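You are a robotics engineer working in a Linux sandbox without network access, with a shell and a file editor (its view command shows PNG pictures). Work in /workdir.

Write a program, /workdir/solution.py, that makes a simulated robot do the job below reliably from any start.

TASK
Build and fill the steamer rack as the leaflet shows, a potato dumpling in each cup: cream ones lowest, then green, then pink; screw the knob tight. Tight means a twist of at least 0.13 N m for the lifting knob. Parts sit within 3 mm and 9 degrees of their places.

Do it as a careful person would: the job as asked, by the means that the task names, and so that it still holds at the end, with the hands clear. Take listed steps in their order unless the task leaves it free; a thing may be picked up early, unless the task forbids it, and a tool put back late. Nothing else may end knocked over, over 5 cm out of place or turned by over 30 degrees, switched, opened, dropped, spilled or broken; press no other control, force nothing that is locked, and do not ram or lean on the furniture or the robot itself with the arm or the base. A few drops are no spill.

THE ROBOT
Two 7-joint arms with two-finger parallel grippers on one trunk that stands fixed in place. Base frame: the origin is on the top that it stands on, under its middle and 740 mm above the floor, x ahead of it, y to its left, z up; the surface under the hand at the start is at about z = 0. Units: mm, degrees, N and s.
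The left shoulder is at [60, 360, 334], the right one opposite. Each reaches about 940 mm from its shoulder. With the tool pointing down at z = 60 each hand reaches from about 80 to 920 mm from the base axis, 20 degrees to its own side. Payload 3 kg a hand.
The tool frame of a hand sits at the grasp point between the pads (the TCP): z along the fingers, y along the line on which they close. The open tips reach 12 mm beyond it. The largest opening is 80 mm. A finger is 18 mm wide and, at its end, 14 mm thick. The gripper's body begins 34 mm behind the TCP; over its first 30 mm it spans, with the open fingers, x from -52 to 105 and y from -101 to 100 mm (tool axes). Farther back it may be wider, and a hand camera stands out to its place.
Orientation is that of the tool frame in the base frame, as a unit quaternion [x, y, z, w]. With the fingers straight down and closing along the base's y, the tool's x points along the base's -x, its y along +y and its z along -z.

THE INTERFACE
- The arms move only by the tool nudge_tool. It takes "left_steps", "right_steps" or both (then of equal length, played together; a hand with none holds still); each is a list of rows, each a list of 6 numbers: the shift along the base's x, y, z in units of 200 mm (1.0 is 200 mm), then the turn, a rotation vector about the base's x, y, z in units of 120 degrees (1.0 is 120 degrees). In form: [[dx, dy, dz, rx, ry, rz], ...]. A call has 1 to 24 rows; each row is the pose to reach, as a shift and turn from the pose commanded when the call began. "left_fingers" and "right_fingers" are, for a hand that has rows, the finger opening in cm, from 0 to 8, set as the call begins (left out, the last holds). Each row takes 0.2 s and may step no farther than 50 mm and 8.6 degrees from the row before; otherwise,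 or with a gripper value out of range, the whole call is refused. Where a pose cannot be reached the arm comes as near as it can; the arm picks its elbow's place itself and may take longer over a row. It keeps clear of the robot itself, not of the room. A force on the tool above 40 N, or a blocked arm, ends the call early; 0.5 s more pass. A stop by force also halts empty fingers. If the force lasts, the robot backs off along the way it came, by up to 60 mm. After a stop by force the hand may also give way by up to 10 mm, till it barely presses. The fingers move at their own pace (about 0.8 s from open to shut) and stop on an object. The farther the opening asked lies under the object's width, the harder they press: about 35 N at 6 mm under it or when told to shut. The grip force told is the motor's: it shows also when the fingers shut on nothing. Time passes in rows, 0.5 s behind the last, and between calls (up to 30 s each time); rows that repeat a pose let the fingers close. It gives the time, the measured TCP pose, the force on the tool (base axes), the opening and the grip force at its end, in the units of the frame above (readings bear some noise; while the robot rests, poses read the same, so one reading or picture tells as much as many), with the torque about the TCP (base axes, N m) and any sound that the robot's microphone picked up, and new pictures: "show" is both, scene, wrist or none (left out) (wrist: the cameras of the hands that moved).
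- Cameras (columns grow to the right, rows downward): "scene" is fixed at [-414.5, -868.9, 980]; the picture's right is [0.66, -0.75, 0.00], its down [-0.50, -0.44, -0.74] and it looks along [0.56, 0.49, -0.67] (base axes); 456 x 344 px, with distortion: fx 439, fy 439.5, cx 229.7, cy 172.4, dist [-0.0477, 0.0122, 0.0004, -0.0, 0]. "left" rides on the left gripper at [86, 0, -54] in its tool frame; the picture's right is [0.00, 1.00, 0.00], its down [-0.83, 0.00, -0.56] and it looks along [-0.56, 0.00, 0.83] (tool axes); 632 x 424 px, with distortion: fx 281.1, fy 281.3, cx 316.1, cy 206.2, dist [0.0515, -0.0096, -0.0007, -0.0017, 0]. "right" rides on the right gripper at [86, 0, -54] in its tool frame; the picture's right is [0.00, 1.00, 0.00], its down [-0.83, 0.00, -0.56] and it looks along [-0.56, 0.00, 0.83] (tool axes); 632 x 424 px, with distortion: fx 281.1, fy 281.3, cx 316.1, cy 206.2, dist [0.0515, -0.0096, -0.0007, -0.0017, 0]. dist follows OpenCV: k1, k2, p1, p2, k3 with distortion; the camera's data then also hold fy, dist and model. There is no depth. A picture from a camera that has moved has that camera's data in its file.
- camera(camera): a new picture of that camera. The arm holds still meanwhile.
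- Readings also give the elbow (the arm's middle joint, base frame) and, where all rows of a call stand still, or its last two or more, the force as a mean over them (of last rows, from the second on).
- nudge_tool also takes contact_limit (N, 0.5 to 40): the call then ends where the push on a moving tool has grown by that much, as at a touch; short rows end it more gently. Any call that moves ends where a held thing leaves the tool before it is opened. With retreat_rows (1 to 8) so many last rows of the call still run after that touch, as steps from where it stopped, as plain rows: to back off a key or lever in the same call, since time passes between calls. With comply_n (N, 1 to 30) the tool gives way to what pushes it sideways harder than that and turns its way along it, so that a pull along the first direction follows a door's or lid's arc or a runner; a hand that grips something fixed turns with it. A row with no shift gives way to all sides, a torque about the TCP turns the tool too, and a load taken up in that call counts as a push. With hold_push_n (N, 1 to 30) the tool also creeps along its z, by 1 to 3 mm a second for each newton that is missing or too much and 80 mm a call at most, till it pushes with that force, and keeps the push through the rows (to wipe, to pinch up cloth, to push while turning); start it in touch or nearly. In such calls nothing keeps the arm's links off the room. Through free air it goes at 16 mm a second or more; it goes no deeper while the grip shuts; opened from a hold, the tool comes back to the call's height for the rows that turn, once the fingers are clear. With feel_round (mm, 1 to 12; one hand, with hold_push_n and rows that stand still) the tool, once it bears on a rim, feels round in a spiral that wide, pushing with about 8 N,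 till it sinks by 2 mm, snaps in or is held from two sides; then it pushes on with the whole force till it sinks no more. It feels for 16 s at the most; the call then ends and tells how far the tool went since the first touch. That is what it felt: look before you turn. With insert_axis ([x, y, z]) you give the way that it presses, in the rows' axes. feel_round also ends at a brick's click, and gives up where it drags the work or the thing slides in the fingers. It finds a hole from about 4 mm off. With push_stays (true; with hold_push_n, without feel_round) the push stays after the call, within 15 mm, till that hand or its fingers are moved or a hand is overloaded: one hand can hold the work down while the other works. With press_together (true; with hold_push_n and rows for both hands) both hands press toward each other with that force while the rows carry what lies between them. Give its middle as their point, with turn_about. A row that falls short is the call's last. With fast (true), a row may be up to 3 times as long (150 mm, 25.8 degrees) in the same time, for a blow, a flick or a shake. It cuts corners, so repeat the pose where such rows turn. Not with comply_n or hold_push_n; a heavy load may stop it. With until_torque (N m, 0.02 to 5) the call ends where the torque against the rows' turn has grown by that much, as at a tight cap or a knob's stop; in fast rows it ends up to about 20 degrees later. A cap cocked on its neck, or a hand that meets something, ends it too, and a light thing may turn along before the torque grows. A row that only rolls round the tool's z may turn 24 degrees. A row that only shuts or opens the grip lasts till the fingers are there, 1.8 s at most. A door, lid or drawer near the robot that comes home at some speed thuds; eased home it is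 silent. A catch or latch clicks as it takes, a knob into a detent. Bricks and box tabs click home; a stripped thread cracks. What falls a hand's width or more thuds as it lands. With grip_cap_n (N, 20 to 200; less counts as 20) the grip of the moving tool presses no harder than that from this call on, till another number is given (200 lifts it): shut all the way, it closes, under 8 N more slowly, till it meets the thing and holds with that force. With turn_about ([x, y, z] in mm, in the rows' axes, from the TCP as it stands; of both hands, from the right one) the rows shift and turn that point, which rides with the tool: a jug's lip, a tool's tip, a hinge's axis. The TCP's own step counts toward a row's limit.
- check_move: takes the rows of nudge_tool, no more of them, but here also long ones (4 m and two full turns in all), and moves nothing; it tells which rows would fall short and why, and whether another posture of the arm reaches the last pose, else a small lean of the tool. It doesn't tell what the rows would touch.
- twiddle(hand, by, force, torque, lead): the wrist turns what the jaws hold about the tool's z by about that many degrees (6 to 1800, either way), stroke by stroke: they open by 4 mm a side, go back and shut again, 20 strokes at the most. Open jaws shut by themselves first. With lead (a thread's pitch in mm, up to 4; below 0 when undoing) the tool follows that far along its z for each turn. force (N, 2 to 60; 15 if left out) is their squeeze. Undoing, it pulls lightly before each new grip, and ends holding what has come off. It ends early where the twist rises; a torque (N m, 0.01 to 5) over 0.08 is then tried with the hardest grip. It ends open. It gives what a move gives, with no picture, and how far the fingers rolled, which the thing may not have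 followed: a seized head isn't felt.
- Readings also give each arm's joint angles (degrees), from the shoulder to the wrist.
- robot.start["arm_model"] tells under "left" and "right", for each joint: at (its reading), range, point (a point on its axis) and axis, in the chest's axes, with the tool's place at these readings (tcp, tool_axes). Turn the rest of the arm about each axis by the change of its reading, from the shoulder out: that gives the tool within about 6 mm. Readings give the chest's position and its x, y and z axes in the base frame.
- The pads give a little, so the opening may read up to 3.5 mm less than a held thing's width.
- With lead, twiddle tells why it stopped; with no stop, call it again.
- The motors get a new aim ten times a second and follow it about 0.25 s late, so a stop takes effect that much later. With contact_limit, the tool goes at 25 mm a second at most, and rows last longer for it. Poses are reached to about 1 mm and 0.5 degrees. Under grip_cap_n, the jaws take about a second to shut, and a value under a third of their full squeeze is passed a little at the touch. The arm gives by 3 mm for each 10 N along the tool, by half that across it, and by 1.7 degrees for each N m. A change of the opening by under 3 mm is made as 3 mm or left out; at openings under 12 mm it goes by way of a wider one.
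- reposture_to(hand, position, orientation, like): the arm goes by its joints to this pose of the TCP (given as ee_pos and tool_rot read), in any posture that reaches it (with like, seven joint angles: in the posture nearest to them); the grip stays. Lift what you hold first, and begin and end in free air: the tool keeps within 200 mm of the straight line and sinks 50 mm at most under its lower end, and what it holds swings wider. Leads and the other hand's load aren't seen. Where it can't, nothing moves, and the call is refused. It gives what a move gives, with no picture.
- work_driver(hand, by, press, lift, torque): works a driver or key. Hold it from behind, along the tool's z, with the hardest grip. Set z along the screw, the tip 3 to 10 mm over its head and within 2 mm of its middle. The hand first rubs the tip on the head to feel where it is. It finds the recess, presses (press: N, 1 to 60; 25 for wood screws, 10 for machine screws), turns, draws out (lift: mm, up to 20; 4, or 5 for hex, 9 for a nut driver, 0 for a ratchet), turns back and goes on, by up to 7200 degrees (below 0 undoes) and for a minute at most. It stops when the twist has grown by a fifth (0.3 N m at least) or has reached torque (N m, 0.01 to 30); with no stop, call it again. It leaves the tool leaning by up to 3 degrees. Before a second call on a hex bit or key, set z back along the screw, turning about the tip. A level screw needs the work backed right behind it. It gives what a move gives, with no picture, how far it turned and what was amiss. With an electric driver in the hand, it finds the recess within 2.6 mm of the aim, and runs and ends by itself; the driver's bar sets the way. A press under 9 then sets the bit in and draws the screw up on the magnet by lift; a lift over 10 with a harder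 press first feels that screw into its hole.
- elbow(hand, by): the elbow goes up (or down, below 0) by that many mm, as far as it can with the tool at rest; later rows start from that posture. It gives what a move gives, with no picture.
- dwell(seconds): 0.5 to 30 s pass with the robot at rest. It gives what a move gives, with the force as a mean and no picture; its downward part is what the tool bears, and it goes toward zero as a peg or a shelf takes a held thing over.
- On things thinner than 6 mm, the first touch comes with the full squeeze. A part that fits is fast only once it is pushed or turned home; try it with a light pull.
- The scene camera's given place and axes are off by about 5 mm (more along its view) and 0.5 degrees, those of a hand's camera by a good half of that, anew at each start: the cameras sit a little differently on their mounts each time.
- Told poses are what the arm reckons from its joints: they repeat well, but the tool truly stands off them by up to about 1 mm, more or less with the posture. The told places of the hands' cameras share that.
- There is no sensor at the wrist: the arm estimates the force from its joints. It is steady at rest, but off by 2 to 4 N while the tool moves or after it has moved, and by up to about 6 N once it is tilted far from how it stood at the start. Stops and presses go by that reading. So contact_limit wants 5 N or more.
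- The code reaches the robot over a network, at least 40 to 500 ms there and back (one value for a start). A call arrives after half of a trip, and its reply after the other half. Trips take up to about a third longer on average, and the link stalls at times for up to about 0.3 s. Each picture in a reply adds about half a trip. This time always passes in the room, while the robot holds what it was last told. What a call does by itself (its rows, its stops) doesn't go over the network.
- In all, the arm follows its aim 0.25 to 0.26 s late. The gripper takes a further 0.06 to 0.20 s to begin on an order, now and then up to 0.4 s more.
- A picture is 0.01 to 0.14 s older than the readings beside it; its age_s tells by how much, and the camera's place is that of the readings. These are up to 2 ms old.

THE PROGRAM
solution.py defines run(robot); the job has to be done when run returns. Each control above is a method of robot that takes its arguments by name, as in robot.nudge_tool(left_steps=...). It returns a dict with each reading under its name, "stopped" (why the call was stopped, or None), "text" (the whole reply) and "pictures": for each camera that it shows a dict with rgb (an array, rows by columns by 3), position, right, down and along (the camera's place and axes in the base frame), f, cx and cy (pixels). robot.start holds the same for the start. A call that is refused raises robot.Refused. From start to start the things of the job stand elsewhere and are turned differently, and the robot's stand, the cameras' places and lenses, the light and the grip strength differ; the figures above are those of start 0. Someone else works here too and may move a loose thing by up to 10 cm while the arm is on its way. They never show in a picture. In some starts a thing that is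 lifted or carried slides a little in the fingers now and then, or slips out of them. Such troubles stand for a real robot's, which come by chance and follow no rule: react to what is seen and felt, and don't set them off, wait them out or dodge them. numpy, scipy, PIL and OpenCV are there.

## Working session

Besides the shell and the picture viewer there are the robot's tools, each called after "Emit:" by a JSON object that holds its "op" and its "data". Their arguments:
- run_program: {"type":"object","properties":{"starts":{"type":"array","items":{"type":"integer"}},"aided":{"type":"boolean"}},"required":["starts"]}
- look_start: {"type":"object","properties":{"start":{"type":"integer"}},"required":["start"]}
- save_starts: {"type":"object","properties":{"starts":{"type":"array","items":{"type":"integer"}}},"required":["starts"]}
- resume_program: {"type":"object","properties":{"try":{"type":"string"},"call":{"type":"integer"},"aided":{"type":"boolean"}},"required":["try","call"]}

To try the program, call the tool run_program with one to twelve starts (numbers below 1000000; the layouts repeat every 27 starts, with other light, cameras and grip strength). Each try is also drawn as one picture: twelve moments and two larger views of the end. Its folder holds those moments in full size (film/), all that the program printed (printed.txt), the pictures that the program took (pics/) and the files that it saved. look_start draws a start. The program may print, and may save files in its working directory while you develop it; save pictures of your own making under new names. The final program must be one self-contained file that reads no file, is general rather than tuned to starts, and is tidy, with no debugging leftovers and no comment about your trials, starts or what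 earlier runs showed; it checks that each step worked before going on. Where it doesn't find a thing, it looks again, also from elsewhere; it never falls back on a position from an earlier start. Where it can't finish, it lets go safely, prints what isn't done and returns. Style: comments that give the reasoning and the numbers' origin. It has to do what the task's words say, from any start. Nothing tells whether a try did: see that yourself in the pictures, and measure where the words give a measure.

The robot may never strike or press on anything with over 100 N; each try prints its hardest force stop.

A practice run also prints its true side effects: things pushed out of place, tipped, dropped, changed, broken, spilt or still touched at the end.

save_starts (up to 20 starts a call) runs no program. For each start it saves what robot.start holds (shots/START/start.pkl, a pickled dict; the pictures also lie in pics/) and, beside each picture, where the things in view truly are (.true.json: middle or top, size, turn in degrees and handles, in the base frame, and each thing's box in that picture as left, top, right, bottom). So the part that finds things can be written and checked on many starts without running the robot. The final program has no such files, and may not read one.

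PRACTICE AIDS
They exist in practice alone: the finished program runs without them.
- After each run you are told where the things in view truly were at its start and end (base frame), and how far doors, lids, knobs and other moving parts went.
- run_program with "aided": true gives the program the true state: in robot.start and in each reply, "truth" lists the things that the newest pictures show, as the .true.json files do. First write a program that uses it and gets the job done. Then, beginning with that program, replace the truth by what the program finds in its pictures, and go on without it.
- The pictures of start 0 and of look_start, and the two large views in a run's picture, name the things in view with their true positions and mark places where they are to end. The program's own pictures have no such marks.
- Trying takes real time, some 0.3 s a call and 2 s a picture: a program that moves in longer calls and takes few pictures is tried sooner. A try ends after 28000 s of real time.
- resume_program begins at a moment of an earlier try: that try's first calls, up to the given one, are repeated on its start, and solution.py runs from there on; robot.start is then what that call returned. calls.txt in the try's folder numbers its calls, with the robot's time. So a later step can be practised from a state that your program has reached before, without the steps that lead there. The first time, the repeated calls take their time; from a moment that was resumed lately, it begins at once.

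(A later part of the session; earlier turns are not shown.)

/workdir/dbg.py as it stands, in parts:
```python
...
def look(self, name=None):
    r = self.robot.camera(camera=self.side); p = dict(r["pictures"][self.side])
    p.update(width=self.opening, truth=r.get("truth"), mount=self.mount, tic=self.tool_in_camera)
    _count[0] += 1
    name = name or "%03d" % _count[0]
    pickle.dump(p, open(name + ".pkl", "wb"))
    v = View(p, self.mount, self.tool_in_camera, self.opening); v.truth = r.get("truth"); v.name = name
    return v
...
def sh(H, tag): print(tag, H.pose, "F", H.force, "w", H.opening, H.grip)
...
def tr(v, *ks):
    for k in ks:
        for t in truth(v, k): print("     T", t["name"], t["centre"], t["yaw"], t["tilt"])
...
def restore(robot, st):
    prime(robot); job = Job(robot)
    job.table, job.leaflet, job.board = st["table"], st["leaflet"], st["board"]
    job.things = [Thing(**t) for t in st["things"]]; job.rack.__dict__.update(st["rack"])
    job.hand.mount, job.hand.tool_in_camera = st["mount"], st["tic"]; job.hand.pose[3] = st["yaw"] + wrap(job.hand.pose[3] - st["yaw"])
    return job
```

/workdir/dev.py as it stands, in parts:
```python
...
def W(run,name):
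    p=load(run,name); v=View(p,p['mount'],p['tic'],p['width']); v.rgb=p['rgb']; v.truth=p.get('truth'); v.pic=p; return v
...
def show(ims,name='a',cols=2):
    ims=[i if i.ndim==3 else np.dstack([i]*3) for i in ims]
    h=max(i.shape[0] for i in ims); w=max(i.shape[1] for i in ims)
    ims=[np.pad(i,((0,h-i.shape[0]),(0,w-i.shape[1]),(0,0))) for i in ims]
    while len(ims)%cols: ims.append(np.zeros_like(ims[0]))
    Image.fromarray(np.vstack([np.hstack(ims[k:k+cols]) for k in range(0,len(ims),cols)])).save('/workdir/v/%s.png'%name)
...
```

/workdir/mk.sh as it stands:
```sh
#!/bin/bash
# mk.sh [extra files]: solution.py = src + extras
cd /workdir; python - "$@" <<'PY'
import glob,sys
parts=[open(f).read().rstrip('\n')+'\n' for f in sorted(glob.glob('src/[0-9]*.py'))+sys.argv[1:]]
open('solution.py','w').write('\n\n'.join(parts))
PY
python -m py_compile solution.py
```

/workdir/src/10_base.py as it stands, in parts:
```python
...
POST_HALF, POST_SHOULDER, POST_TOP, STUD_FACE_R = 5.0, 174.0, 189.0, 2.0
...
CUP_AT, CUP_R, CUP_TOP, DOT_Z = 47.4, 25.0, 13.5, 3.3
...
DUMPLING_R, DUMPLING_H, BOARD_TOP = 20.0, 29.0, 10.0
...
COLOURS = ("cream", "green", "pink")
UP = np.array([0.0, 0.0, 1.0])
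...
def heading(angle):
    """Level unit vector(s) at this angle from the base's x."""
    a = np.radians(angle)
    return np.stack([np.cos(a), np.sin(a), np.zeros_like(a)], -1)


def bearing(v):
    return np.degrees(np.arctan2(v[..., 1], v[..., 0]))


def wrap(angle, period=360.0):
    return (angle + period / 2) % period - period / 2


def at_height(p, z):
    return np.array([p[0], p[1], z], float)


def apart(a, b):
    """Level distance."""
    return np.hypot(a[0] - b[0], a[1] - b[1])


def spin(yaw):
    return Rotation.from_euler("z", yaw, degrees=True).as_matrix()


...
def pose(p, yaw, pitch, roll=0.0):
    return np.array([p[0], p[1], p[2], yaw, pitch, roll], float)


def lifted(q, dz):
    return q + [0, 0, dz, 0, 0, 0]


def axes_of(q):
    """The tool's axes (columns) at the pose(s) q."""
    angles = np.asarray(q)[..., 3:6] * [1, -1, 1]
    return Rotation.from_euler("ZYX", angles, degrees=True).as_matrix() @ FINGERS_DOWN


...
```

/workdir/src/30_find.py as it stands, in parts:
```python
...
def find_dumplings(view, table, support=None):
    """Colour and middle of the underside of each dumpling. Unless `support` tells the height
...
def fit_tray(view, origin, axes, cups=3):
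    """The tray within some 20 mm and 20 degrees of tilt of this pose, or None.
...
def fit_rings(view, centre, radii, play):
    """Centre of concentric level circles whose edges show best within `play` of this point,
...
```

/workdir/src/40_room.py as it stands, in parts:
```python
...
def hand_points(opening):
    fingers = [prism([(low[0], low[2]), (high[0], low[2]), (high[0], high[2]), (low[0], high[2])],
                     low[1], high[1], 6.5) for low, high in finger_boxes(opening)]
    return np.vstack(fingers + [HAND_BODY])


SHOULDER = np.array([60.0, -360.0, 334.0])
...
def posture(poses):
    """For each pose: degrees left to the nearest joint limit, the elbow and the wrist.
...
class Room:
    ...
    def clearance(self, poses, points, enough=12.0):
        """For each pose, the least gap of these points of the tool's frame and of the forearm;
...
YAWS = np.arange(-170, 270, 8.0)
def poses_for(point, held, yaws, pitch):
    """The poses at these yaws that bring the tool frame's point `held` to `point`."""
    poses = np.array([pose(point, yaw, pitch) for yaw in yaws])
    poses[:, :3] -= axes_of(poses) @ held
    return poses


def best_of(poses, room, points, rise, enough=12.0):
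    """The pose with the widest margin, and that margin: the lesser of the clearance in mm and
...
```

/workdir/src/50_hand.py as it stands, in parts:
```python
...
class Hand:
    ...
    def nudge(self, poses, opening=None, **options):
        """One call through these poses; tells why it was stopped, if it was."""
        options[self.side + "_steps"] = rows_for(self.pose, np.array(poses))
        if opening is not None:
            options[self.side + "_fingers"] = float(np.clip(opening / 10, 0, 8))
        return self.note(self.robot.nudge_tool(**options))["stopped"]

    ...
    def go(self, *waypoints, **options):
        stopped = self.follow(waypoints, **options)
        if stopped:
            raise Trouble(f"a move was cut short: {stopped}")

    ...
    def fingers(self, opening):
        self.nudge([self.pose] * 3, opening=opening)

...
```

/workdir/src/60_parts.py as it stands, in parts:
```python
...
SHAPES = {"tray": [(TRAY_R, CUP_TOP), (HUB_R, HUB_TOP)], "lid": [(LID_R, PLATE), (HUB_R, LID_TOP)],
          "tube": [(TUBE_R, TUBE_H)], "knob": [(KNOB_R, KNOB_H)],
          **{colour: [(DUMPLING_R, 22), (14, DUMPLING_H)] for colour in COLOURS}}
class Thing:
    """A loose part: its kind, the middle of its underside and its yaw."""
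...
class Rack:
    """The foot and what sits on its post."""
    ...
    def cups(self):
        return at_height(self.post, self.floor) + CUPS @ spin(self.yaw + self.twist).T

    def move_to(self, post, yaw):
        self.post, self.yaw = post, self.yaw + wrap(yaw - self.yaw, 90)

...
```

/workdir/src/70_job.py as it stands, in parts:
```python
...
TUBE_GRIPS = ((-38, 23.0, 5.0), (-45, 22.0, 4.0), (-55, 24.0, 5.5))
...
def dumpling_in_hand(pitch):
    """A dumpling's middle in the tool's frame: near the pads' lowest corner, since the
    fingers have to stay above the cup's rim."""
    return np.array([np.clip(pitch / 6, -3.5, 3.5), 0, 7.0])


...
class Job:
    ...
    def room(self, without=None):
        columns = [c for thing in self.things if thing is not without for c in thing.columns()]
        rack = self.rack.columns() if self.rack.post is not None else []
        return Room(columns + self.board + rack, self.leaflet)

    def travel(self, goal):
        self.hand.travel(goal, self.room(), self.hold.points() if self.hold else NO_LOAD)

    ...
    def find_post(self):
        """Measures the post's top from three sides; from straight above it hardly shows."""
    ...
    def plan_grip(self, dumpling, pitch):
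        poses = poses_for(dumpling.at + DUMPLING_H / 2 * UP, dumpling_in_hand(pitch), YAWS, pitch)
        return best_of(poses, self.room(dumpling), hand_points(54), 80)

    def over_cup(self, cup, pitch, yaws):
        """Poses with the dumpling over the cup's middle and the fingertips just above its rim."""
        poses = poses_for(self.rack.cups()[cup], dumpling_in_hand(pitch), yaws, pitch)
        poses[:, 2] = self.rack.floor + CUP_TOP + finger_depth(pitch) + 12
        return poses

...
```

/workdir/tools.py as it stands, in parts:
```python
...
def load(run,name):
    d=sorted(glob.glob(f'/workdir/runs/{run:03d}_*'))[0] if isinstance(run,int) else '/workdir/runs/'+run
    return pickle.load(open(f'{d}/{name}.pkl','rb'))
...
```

```bash
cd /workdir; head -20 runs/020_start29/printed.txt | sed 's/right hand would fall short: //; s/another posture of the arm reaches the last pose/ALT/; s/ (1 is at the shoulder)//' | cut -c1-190
```

```text
-45 -85 [4.8, 1.7, 2.1, 6.5] OK
-45 -92 [1.9, -2.3, -0.9, 2.5] row 14, 15, 16 (row 14: joint 4 at its end; short by 20.0 mm and 0.0 degrees; ALT)
-45 -100 [-5.5, -5.5, -5.5, -5.5] row 10, 11, 12, 13, 14, 15, 16, 17, 18, 19, 20 (row 10: the arm would meet the robot's body; short by 2.0 mm and 3.0 degrees; ALT)
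-45 -108 [-13.6, -13.6, -13.6, -13.6] row 10, 11, 12, 13, 14, 15, 16, 17, 18, 19, 20 (row 10: the arm would meet the robot's body; short by 7.0 mm and 10.0 degrees; ALT)
-45 -116 [-21.6, -21.6, -21.6, -21.6] row 9, 10, 11, 12, 13, 14, 15, 16, 17, 18, 19, 20 (row 9: the arm would meet the robot's body; short by 3.0 mm and 5.0 degrees; ALT)
-45 140 [-1.6, -4.9, -3.5, 3.2] row 11, 12, 13, 14, 15, 16, 17, 18, 19, 20 (row 11: the arm would meet the robot's body; short by 20.0 mm and 2.0 degrees; ALT)
-45 150 [-6.8, -9.5, -6.9, 1.3] row 10, 11, 12, 13, 14, 15, 16, 17, 18, 19, 20 (row 10: joint 4 at its end; short by 6.0 mm and 11.0 degrees; ALT)
-45 160 [-12.5, -14.3, -7.8, -5.4] row 9, 10, 11, 12, 13, 14, 15, 16, 17, 18, 19, 20 (row 9: the arm would meet the robot's body; short by 2.0 mm and 3.0 degrees; ALT)
-45 170 [-17.5, -16.9, -13.1, -13.0] row 9, 10, 11, 12, 13, 14, 15, 16, 17, 18, 19, 20 (row 9: the arm would meet the robot's body; short by 5.0 mm and 12.0 degrees; ALT)
-25 -92 [2.0, -2.4, -2.7, 2.0] row 13, 14, 15, 16, 17, 18, 19, 20 (row 13: the arm would meet the robot's body; short by 12.0 mm and 0.0 degrees; ALT)
-25 -100 [-6.0, -6.0, -6.0, -6.0] row 12, 13, 14, 15, 16, 17, 18, 19, 20 (row 12: the arm would meet the robot's body; short by 22.0 mm and 0.0 degrees; ALT)
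-25 -108 [-14.0, -14.0, -14.0, -14.0] row 11, 12, 13, 14, 15, 16, 17, 18, 19, 20 (row 11: the arm would meet the robot's body; short by 20.0 mm and 1.0 degrees; ALT)
-25 -116 [-22.0, -22.0, -22.0, -22.0] row 10, 11, 12, 13, 14, 15, 16, 17, 18, 19, 20 (row 10: the arm would meet the robot's body; short by 4.0 mm and 6.0 degrees; ALT)
-25 140 [1.5, -3.6, -3.7, 3.7] row 12, 13, 14, 15, 16, 17, 18, 19, 20 (row 12: the arm would meet the robot's body; short by 19.0 mm and 0.0 degrees; ALT)
-25 150 [-1.3, -6.4, -5.5, -0.5] row 11, 12, 13, 14, 15, 16, 17, 18, 19, 20 (row 11: the arm would meet the robot's body; short by 20.0 mm and 1.0 degrees; ALT)
-25 160 [-3.8, -8.9, -6.6, -4.3] row 10, 11, 12, 13, 14, 15, 16, 17, 18, 19, 20 (row 10: the arm would meet the robot's body; short by 4.0 mm and 9.0 degrees; ALT)
-25 170 [-6.8, -10.8, -6.2, -7.6] row 10, 11, 12, 13, 14, 15, 16, 17, 18, 19, 20 (row 10: the arm would meet the robot's body; short by 8.0 mm and 17.0 degrees; ALT)
-15 -100 [-6.1, -6.1, -6.1, -6.1] row 14, 15, 16, 17, 18, 19, 20 (row 14: the arm would meet the robot's body; short by 22.0 mm and 0.0 degrees; ALT)
-15 -108 [-14.1, -14.1, -14.1, -14.1] row 13, 14, 15, 16, 17, 18, 19, 20 (row 13: the arm would meet the robot's body; short by 22.0 mm and 0.0 degrees; ALT)
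-15 160 [0.5, -5.3, -5.2, 0.6] row 11, 12, 13, 14, 15, 16, 17, 18, 19, 20 (row 11: the arm would meet the robot's body; short by 7.0 mm and 0.0 degrees; ALT)
```

```bash
cd /workdir && cat > ex11.py <<'EOF'
def run(robot):
    job=restore(robot,pickle.load(open('/workdir/runs/018_start29/state01.pkl','rb'))); H=job.hand
    job.find_post(); r=job.rack
    q=pose(at_height(r.post,168),wrap(r.yaw,90),0)
    H.fingers(40); job.travel(lifted(q,45)); H.go(q,stride=10); H.nudge([H.pose]*4); sh(H,'open'); H.fingers(0); sh(H,'shut')
    H.go(lifted(H.pose,6),stride=3); sh(H,'up'); print(robot.dwell(seconds=1)['right_wrist_force'])
    H.go(H.pose+[75,30,0,40,0,0],stride=12); sh(H,'moved'); tr(H.look(),'foot')
    H.go(lifted(H.pose,-6),stride=3); sh(H,'down'); H.fingers(40); H.go(lifted(H.pose,100)); tr(H.look(),'foot')
EOF
./mk.sh dbg.py ex11.py; ls shots
```

```text
0
1
10
11
12
13
14
15
16
17
18
19
2
20
21
22
23
24
25
26
3
4
5
6
7
8
9
```

Emit:
{"op": "resume_program", "data": {"try": "018_start29", "call": 14, "aided": true}}

```text
start 29: the program ran to its end; ended at 58 s after 21 calls; force stops 0; side effects: none; picture: runs/021_start29/film.png
truly, at the start (base frame, mm): steamer foot middle [348.0, -232.0, 94.0], turned -95.0 degrees; plain dumpling middle [224.0, -610.0, 25.0], turned -89.0 degrees; plain dumpling middle [368.0, -606.0, 25.0], turned -89.0 degrees; plain dumpling middle [296.0, -608.0, 25.0], turned -89.0 degrees; plain dumpling middle [221.0, -474.0, 25.0], turned -89.0 degrees; steamer tray middle [244.0, -24.0, 9.0], turned -81.0 degrees; spacer tube middle [181.0, -142.0, 14.0], turned -81.0 degrees; spinach dumpling middle [366.0, -538.0, 25.0], turned -89.0 degrees; spinach dumpling middle [363.0, -402.0, 25.0],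 turned -89.0 degrees; spinach dumpling middle [223.0, -542.0, 25.0], turned -89.0 degrees; spinach dumpling middle [295.0, -540.0, 25.0], turned -89.0 degrees; steamer tray middle [449.0, -19.0, 9.0], turned -103.0 degrees; spacer tube middle [225.0, -168.0, 14.0], turned -110.0 degrees; beet dumpling middle [293.0, -472.0, 25.0], turned -89.0 degrees; beet dumpling middle [365.0, -470.0, 25.0], turned -89.0 degrees; beet dumpling middle [220.0, -406.0, 25.0], turned -89.0 degrees
truly, at the end (base frame, mm): steamer foot middle [424.0, -203.0, 94.0], turned -56.0 degrees; plain dumpling middle [224.0, -610.0, 25.0], turned -89.0 degrees; plain dumpling middle [368.0, -606.0, 25.0], turned -89.0 degrees; plain dumpling middle [296.0, -608.0, 25.0], turned -89.0 degrees; plain dumpling middle [221.0, -474.0, 25.0], turned -89.0 degrees; steamer tray middle [244.0, -24.0, 9.0], turned -81.0 degrees; spacer tube middle [181.0, -142.0, 14.0], turned -81.0 degrees; spinach dumpling middle [366.0, -538.0, 25.0], turned -89.0 degrees; spinach dumpling middle [363.0, -402.0, 25.0], turned -89.0 degrees; spinach dumpling middle [223.0, -542.0, 25.0], turned -89.0 degrees; spinach dumpling middle [295.0, -540.0, 25.0], turned -89.0 degrees; steamer tray middle [449.0, -19.0, 9.0], turned -103.0 degrees; spacer tube middle [225.0, -168.0, 14.0], turned -110.0 degrees; beet dumpling middle [293.0, -472.0, 25.0], turned -89.0 degrees; beet dumpling middle [365.0, -470.0, 25.0], turned -89.0 degrees; beet dumpling middle [220.0, -406.0, 25.0], turned -89.0 degrees
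   post (array([ 348.46, -232.57,    0.  ]), np.float64(84.08330253046631))
open [ 349.   -231.8   168.3    -5.85   -0.33   -0.25] F [-1.1  0.2  2.2] w 40.0 0.1
shut [ 348.7  -232.2   168.2    -5.62   -0.22   -0.24] F [-1.5  0.2  2.2] w 10.0 25.1
up [ 348.9  -232.4   171.2    -5.85   -0.33   -0.25] F [-2.3  0.5 -9.3] w 9.9 24.6
[-2.4, 0.6, -9.4]
moved [ 423.6  -202.    174.1    33.72   -0.29   -0.15] F [-2.  -0.8 -8.6] w 9.9 25.3
     T steamer foot [423.0, -203.0, 100.0] -56.0 0
down [ 424.4  -202.5   168.4    34.19   -0.18   -0.19] F [-1.7 -1.1 -8. ] w 9.9 25.1
     T steamer foot [424.0, -203.0, 94.0] -56.0 0
```

View /workdir/runs/021_start29/film.png

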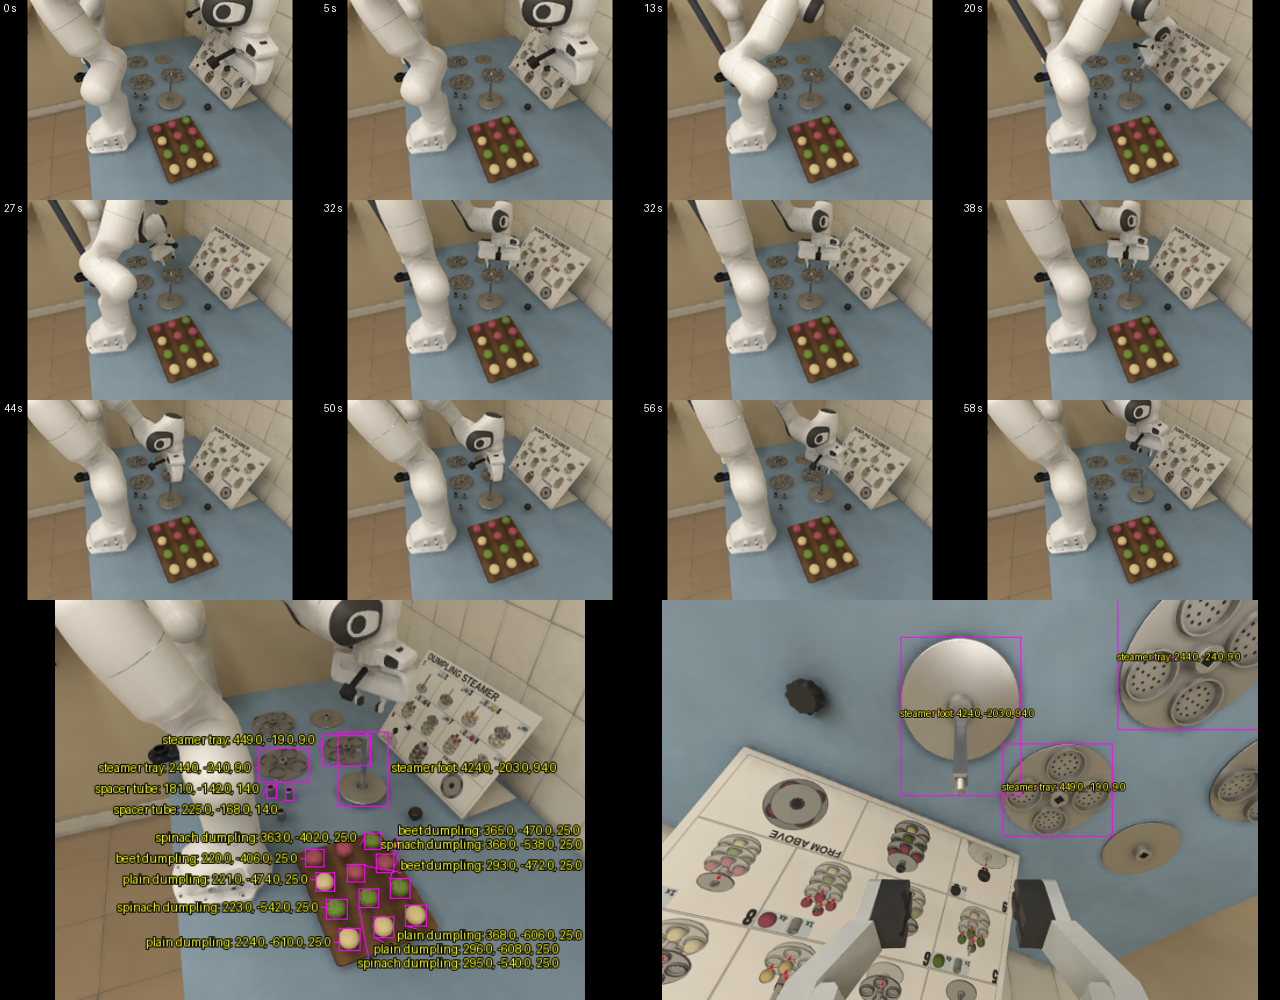

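```bash
cd /workdir && ls v | head -60; python - <<'EOF'
from dev import *
v=W('021_start29','005')
st=pickle.load(open('runs/018_start29/state01.pkl','rb')); m,b,h=st['leaflet']; print(m,b,h)
im=cv2.resize(np.rot90(v.rgb,2)[:320,200:632],None,fx=3,fy=3,interpolation=cv2.INTER_CUBIC)
show([im],cols=1)
EOF
```

```text
a.png
hand.png
leaf.png
m.png
m2.png
parts.png
scenes0.png
scenes1.png
scenes2.png
[ 602.77 -188.23    0.  ] [1.   0.09 0.  ] 215.0
```

View /workdir/v/a.png

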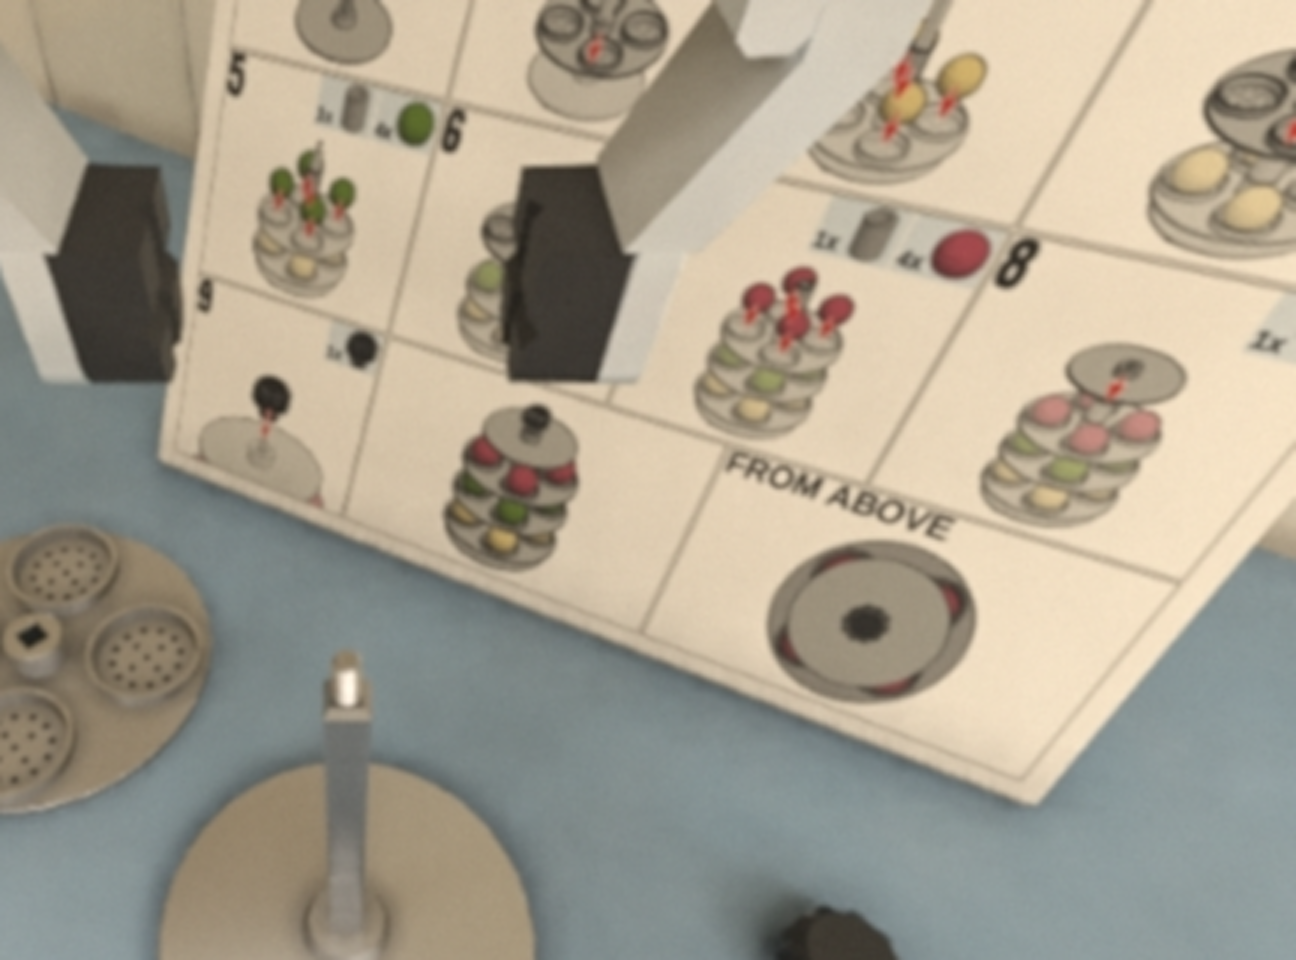

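```bash
cd /workdir; cat > t7.py <<'EOF'
from dev import *
job=Job.__new__(Job); job.things=[]; job.board=[]; job.leaflet=(np.array([590.,-190,0]),heading(0.),215)
Y=np.arange(-130,220,5.)
for parts in (['tray','tube'],['tray','tube']*3):
  for D in (320,340,360,380,400,420):
    out=[]
    for off in (0,20,45,70):
        job.rack=Rack(); job.rack.parts=list(parts); job.rack.post=at_height(SHOULDER,0)+D*heading(24.); job.rack.yaw=24+off
        row=[]
        for cup in range(4):
            job.rack.filled=set(range(4))-{cup}; room=job.room()
            row.append([best_of(job.over_cup(cup,p,Y),room,hand_points(46),POST_TOP-job.rack.floor-20)[1] for p in (-35,-25,-15,14)])
        row=np.array(row); k=row.max(1).argmin()
        out.append('%s'%row[k].round(0).astype(int))
    print(len(parts),D,*out)
EOF
time python t7.py
```

```text
2 320 [7 6 5 5] [ 3  2  2 -1] [-2 -3 -3 -3] [3 2 2 2]
2 340 [8 7 6 6] [5 5 3 1] [-2 -1  0  0] [5 4 4 4]
2 360 [9 9 8 7] [6 6 6 4] [0 2 3 4] [6 6 6 6]
2 380 [9 9 9 9] [8 7 6 7] [2 5 6 6] [7 7 6 7]
2 400 [9 9 9 9] [9 9 9 9] [6 7 6 6] [7 7 8 9]
2 420 [9 9 9 9] [9 9 9 9] [7 7 8 8] [7 7 8 9]
6 320 [7 6 4 6] [2 1 4 6] [0 1 4 6] [3 1 4 5]
6 340 [8 7 6 7] [5 5 3 7] [0 1 4 7] [5 4 4 5]
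6 360 [9 9 8 7] [6 6 6 7] [0 1 4 7] [6 6 6 6]
6 380 [9 9 9 9] [8 7 6 7] [2 4 6 7] [7 7 6 6]
6 400 [10  9 10 10] [9 9 9 9] [6 6 6 7] [7 7 8 9]
6 420 [11 11 11  9] [9 9 9 9] [7 7 8 8] [7 7 8 9]
real	0m50.798s
user	0m49.575s
sys	0m0.119s
```

```bash
cd /workdir && cat > lay.py <<'EOF'
from dev import *
import json
KIND={'plain':'cream','spinach':'green','beet':'pink'}
def layout(s):
    T=[]
    for f in glob.glob('/workdir/shots/%d/**/*.true.json'%s,recursive=True):
        d=json.load(open(f)); d=d if isinstance(d,list) else d.get('things',d)
        for t in d:
            c=np.array(t.get('centre',t.get('middle')),float)
            if all(np.linalg.norm(c-o[1])>3 for o in T): T.append((t['name'],c,t.get('yaw',0)))
    return T
def things(s):
    out=[]; foot=None
    for n,c,y in layout(s):
        if 'dumpling' in n: out.append(Thing(KIND[n.split()[0]],at_height(c,10)))
        elif 'tray' in n: out.append(Thing('tray',at_height(c,0),y))
        elif 'tube' in n: out.append(Thing('tube',at_height(c,0)))
        elif 'foot' in n: foot=(at_height(c,0),y)
        elif 'knob' in n: out.append(Thing('knob',at_height(c,0)))
        elif 'lid' in n or 'cover' in n: out.append(Thing('lid',at_height(c,0),y))
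    return out,foot
if __name__=='__main__':
  job=Job.__new__(Job); job.leaflet=(np.array([590.,-190,0]),heading(0.),215)
  for s in range(27):
    job.things,foot=things(s); job.rack=Rack(); job.rack.move_to(*foot)
    job.board=[[*t.at[:2],52,10] for t in job.things if t.at[2]>0]
    D=[t for t in job.things if t.at[2]>0]; d=min(D,key=lambda t:apart(t.at,SHOULDER))
    U=[t for t in job.things if t.kind=='tube']
    print(s,len(D),len(U),foot[0][:2],round(apart(foot[0],SHOULDER)),round(wrap(foot[1]-bearing(foot[0]-SHOULDER),90)),'near',d.at[:2],np.array([job.plan_grip(d,p)[1] for p in (-55,-45,-35,-25,-15,14,22,30)]).round(0).astype(int),[ (int(apart(u.at,SHOULDER)),[int(best_of(poses_for(u.at,axes_of(pose(UP,0,p)).T@[-sh,0,-h],YAWS,p),job.room(u),hand_points(40),60)[1]) for p,h,sh in TUBE_GRIPS]) for u in sorted(U,key=lambda t:apart(t.at,SHOULDER))[:1]])
EOF
time python lay.py
```

```text
0 12 0 [ 384. -209.] 357 -31 near [ 243. -352.] [  5   3   4   0 -99 -99  -2   2] []
1 11 2 [ 320. -204.] 303 -30 near [ 198. -421.] [  0   4   1 -99 -99 -99 -99  -2] [(201, [5, 1, 0])]
2 11 2 [ 348. -232.] 315 -29 near [ 220. -406.] [ -1   4   1  -2 -99 -99 -99   1] [(249, [7, 2, 0])]
3 11 2 [ 379. -217.] 350 -43 near [ 193. -410.] [ -1   1   0 -99 -99 -99 -99  -4] [(246, [9, 7, 4])]
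4 11 2 [ 338. -216.] 313 -14 near [ 210. -402.] [ -1   4   2  -4 -99 -99 -99  -1] [(234, [7, 1, 0])]
5 11 2 [ 328. -199.] 313 -29 near [ 238. -380.] [  7   6   4   0 -99 -99  -2   1] [(202, [6, 1, 0])]
6 11 2 [ 337. -196.] 322 -24 near [ 206. -425.] [ -1   4   1  -4 -99 -99 -99  -1] [(205, [7, 1, 4])]
7 11 2 [ 393. -225.] 359 -40 near [ 262. -389.] [ 7  7  6  2 -2 -3  2  5] [(236, [8, 8, 7])]
8 11 2 [ 343. -200.] 325 -37 near [ 248. -426.] [-5  1  6  2 -3 -4  1  2] [(202, [7, 2, 4])]
9 11 2 [ 333. -230.] 302 -24 near [ 241. -407.] [ -4   3   4   0 -99 -99  -1   0] [(218, [7, 3, 0])]
10 11 2 [ 396. -215.] 366 -35 near [ 205. -416.] [ -1   2   1  -4 -99 -99 -99  -2] [(184, [5, 9, 6])]
11 11 2 [ 333. -199.] 317 -35 near [ 239. -413.] [  7   6   5   1 -99 -99  -1   1] [(240, [0, 0, 0])]
12 12 0 [ 378. -217.] 349 -12 near [ 207. -411.] [ -5   3   1 -99 -99 -99 -99  -2] []
13 11 2 [ 345. -219.] 318 41 near [ 244. -396.] [  4   5   5   1 -99 -99  -1   1] [(205, [7, 1, -1])]
14 9 3 [ 350. -215.] 324 1 near [ 180. -432.] [  0   2   0 -99 -99 -99 -99  -6] [(174, [5, 4, 3])]
15 12 1 [ 377. -229.] 343 -40 near [ 246. -384.] [  1   1   5   1  -5 -99  -1   1] [(256, [11, 11, 11])]
16 11 2 [ 321. -235.] 289 -24 near [ 248. -374.] [  0   4   5   1  -5 -99  -1   1] [(227, [5, 1, -2])]
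17 11 2 [ 329. -236.] 296 -32 near [ 217. -394.] [  0   4   2  -3 -99 -99 -99  -1] [(219, [8, 6, 4])]
18 11 2 [ 370. -237.] 334 -19 near [ 230. -378.] [  3   4   2  -2 -99 -99  -4   0] [(207, [10, 11, 11])]
19 12 0 [ 373. -229.] 339 -17 near [ 180. -424.] [ -5   1  -1 -99 -99 -99 -99 -99] []
20 11 2 [ 385. -217.] 355 -37 near [ 240. -378.] [  6   5   4   0 -99 -99  -2   1] [(224, [7, 3, 6])]
21 11 2 [ 361. -192.] 345 -27 near [ 217. -412.] [  6   4   2  -3 -99 -99 -99   0] [(252, [6, 1, 2])]
22 12 1 [ 375. -206.] 351 -29 near [ 256. -386.] [ 4  1  6  2 -3 -4  1  4] [(238, [11, 11, 11])]
23 11 2 [ 387. -215.] 358 42 near [ 233. -405.] [ -1   5   3   0 -99 -99  -2   1] [(173, [5, 7, 2])]
24 11 2 [ 357. -237.] 321 -27 near [ 259. -367.] [ 2  4  6  2 -3 -4  0  3] [(193, [7, 3, 3])]
25 11 2 [ 384. -230.] 349 -20 near [ 230. -403.] [  1   6   2  -1 -99 -99  -3   0] [(266, [7, 5, 4])]
26 11 2 [ 329. -200.] 313 -31 near [ 202. -389.] [  0   2   0 -99 -99 -99 -99  -3] [(241, [1, -2, -3])]
real	0m9.410s
user	0m8.918s
sys	0m0.187s
```

```bash
cd /workdir && cat > t7.py <<'EOF'
from lay import *
job=Job.__new__(Job); job.leaflet=(np.array([590.,-190,0]),heading(0.),215)
for c in COLOURS: SHAPES[c]=[(20,22),(17,26),(11,29)]
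Y=np.arange(-130,100,4.)
for s in (3,10,14,19,26,12,1):
    job.things,foot=things(s); job.rack=Rack(); job.rack.move_to(*foot)
    job.board=[[*t.at[:2],52,10] for t in job.things if t.at[2]>0]
    D=[t for t in job.things if t.at[2]>0]; d=min(D,key=lambda t:apart(t.at,SHOULDER)); room=job.room(d); pts=hand_points(52)
    out=[]
    for p in (-55,-50,-45,-40,-35,-30):
        P=poses_for(d.at+(DUMPLING_H/2+2)*UP,dumpling_in_hand(p),Y,p)
        cl=room.clearance(P,pts); sp=np.array([posture(lifted(P,dz))[0] for dz in (0,25,50)]); m=np.minimum(cl,sp.min(0)); k=m.argmax()
        out.append('%d:y%d c%.0f s%s'%(p,Y[k],cl[k],sp[:,k].round(0).astype(int)))
    print(s,d.at[:2],*out)
EOF
python t7.py
```

```text
3 [ 193. -410.] -55:y10 c1 s[11 10  9] -50:y18 c4 s[7 6 6] -45:y14 c3 s[6 6 3] -40:y-42 c2 s[6 2 3] -35:y-14 c5 s[2 2 1] -30:y-14 c1 s[ 1 -1 -2]
10 [ 205. -416.] -55:y14 c1 s[11 11 10] -50:y22 c4 s[9 7 6] -45:y26 c6 s[6 6 5] -40:y-38 c5 s[6 6 4] -35:y-2 c2 s[4 2 2] -30:y-14 c6 s[3 1 0]
14 [ 180. -432.] -55:y-58 c2 s[11 10  9] -50:y-62 c4 s[8 6 6] -45:y-66 c7 s[6 5 3] -40:y-62 c5 s[5 3 2] -35:y-38 c5 s[2 2 1] -30:y-38 c-2 s[ 1 -2 -3]
19 [ 180. -424.] -55:y-42 c-4 s[11 10  9] -50:y-38 c-1 s[8 7 6] -45:y-22 c2 s[6 6 3] -40:y-22 c6 s[4 2 1] -35:y-22 c5 s[2 1 0] -30:y-30 c-5 s[ 1 -2 -4]
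26 [ 202. -389.] -55:y14 c1 s[11 11 10] -50:y22 c4 s[8 6 6] -45:y22 c5 s[6 6 4] -40:y30 c6 s[5 3 2] -35:y-26 c9 s[3 2 1] -30:y-18 c4 s[ 1 -1 -2]
12 [ 207. -411.] -55:y38 c-2 s[10  8  6] -50:y38 c1 s[7 6 6] -45:y38 c4 s[6 5 4] -40:y-34 c6 s[6 6 4] -35:y-38 c9 s[4 2 2] -30:y-26 c6 s[3 1 0]
1 [ 198. -421.] -55:y6 c1 s[11 11 10] -50:y14 c4 s[9 7 6] -45:y14 c5 s[6 6 5] -40:y18 c6 s[5 3 3] -35:y-34 c9 s[4 2 2] -30:y-30 c9 s[ 2  0 -1]
```

```bash
cd /workdir && cat > t7.py <<'EOF'
from dev import *
st=pickle.load(open('runs/019_start29/state06.pkl','rb')); table=st['table']
rack=Rack(); rack.__dict__.update(st['rack']); print(rack.cups())
for n in ('006','010','014','018'):
    v=W('019_start29',n)
    print(n,v.eye,[(c,a) for c,a in find_dumplings(v,table,rack.floor+DOT_Z) if apart(a,rack.post)<90])
    f=fit_tray(v,at_height(rack.post,24),spin(rack.yaw),1); print('   ',f and (f.origin-rack.post,wrap(f.yaw-rack.yaw,90),f.tilt,len(f.model)))
for n in ('008','009','012','013','016','017'):
    v=W('019_start29',n); c=v.tcp+v.tool_axes@dumpling_in_hand(-25)
    print(n,[(k,a+[0,0,14.5]-c) for k,a in find_dumplings(v,table,c[2]-14.5) if apart(a,c)<30], fit_rings(v,c,(20,),5)[0]-c)
EOF
python t7.py
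```

```text
[[ 384.74 -202.3    24.  ]
 [ 317.95 -196.56   24.  ]
 [ 312.21 -263.34   24.  ]
 [ 379.   -269.09   24.  ]]
006 [ 324.88 -253.79  247.35] []
    (array([-0.14, -0.25, 24.07]), np.float64(0.43501034020306406), np.float64(0.07135082011712215), 45)
010 [ 323.84 -255.43  185.35] [('cream', array([ 318.28, -199.4 ,   27.3 ]))]
    (array([-0.36, -0.19, 24.33]), np.float64(0.4296976971010551), np.float64(0.3178163628577743), 36)
014 [ 327.08 -201.75  185.66] [('cream', array([ 383.56, -202.55,   27.3 ])), ('cream', array([ 319.22, -199.11,   27.3 ]))]
    (array([-0.05, -0.15, 24.16]), np.float64(0.5242864781945329), np.float64(0.10011034627184376), 19)
018 [ 322.1  -260.15  185.05] [('cream', array([ 378.53, -269.23,   27.3 ])), ('cream', array([ 319.55, -199.03,   27.3 ]))]
    (array([ 0.1 , -0.26, 24.05]), np.float64(0.5023865941049834), np.float64(0.04207009740996438), 17)
008 [('cream', array([-0.18,  2.48,  0.  ]))] [  1.43  -1.44 -10.44]
009 [('cream', array([ 0.65, -1.64,  0.  ]))] [-1.29  7.53 -5.98]
012 [('cream', array([-2.03,  0.99,  0.  ]))] [  1.09  -1.01 -10.44]
013 [('cream', array([-1.7 , -0.48,  0.  ]))] [ 1.85 -0.22 -8.63]
016 [('cream', array([-1.14,  1.34,  0.  ]))] [  1.35  -1.19 -10.44]
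017 [('cream', array([-1.51, -0.47,  0.  ]))] [-0.71  1.17 -4.32]
```

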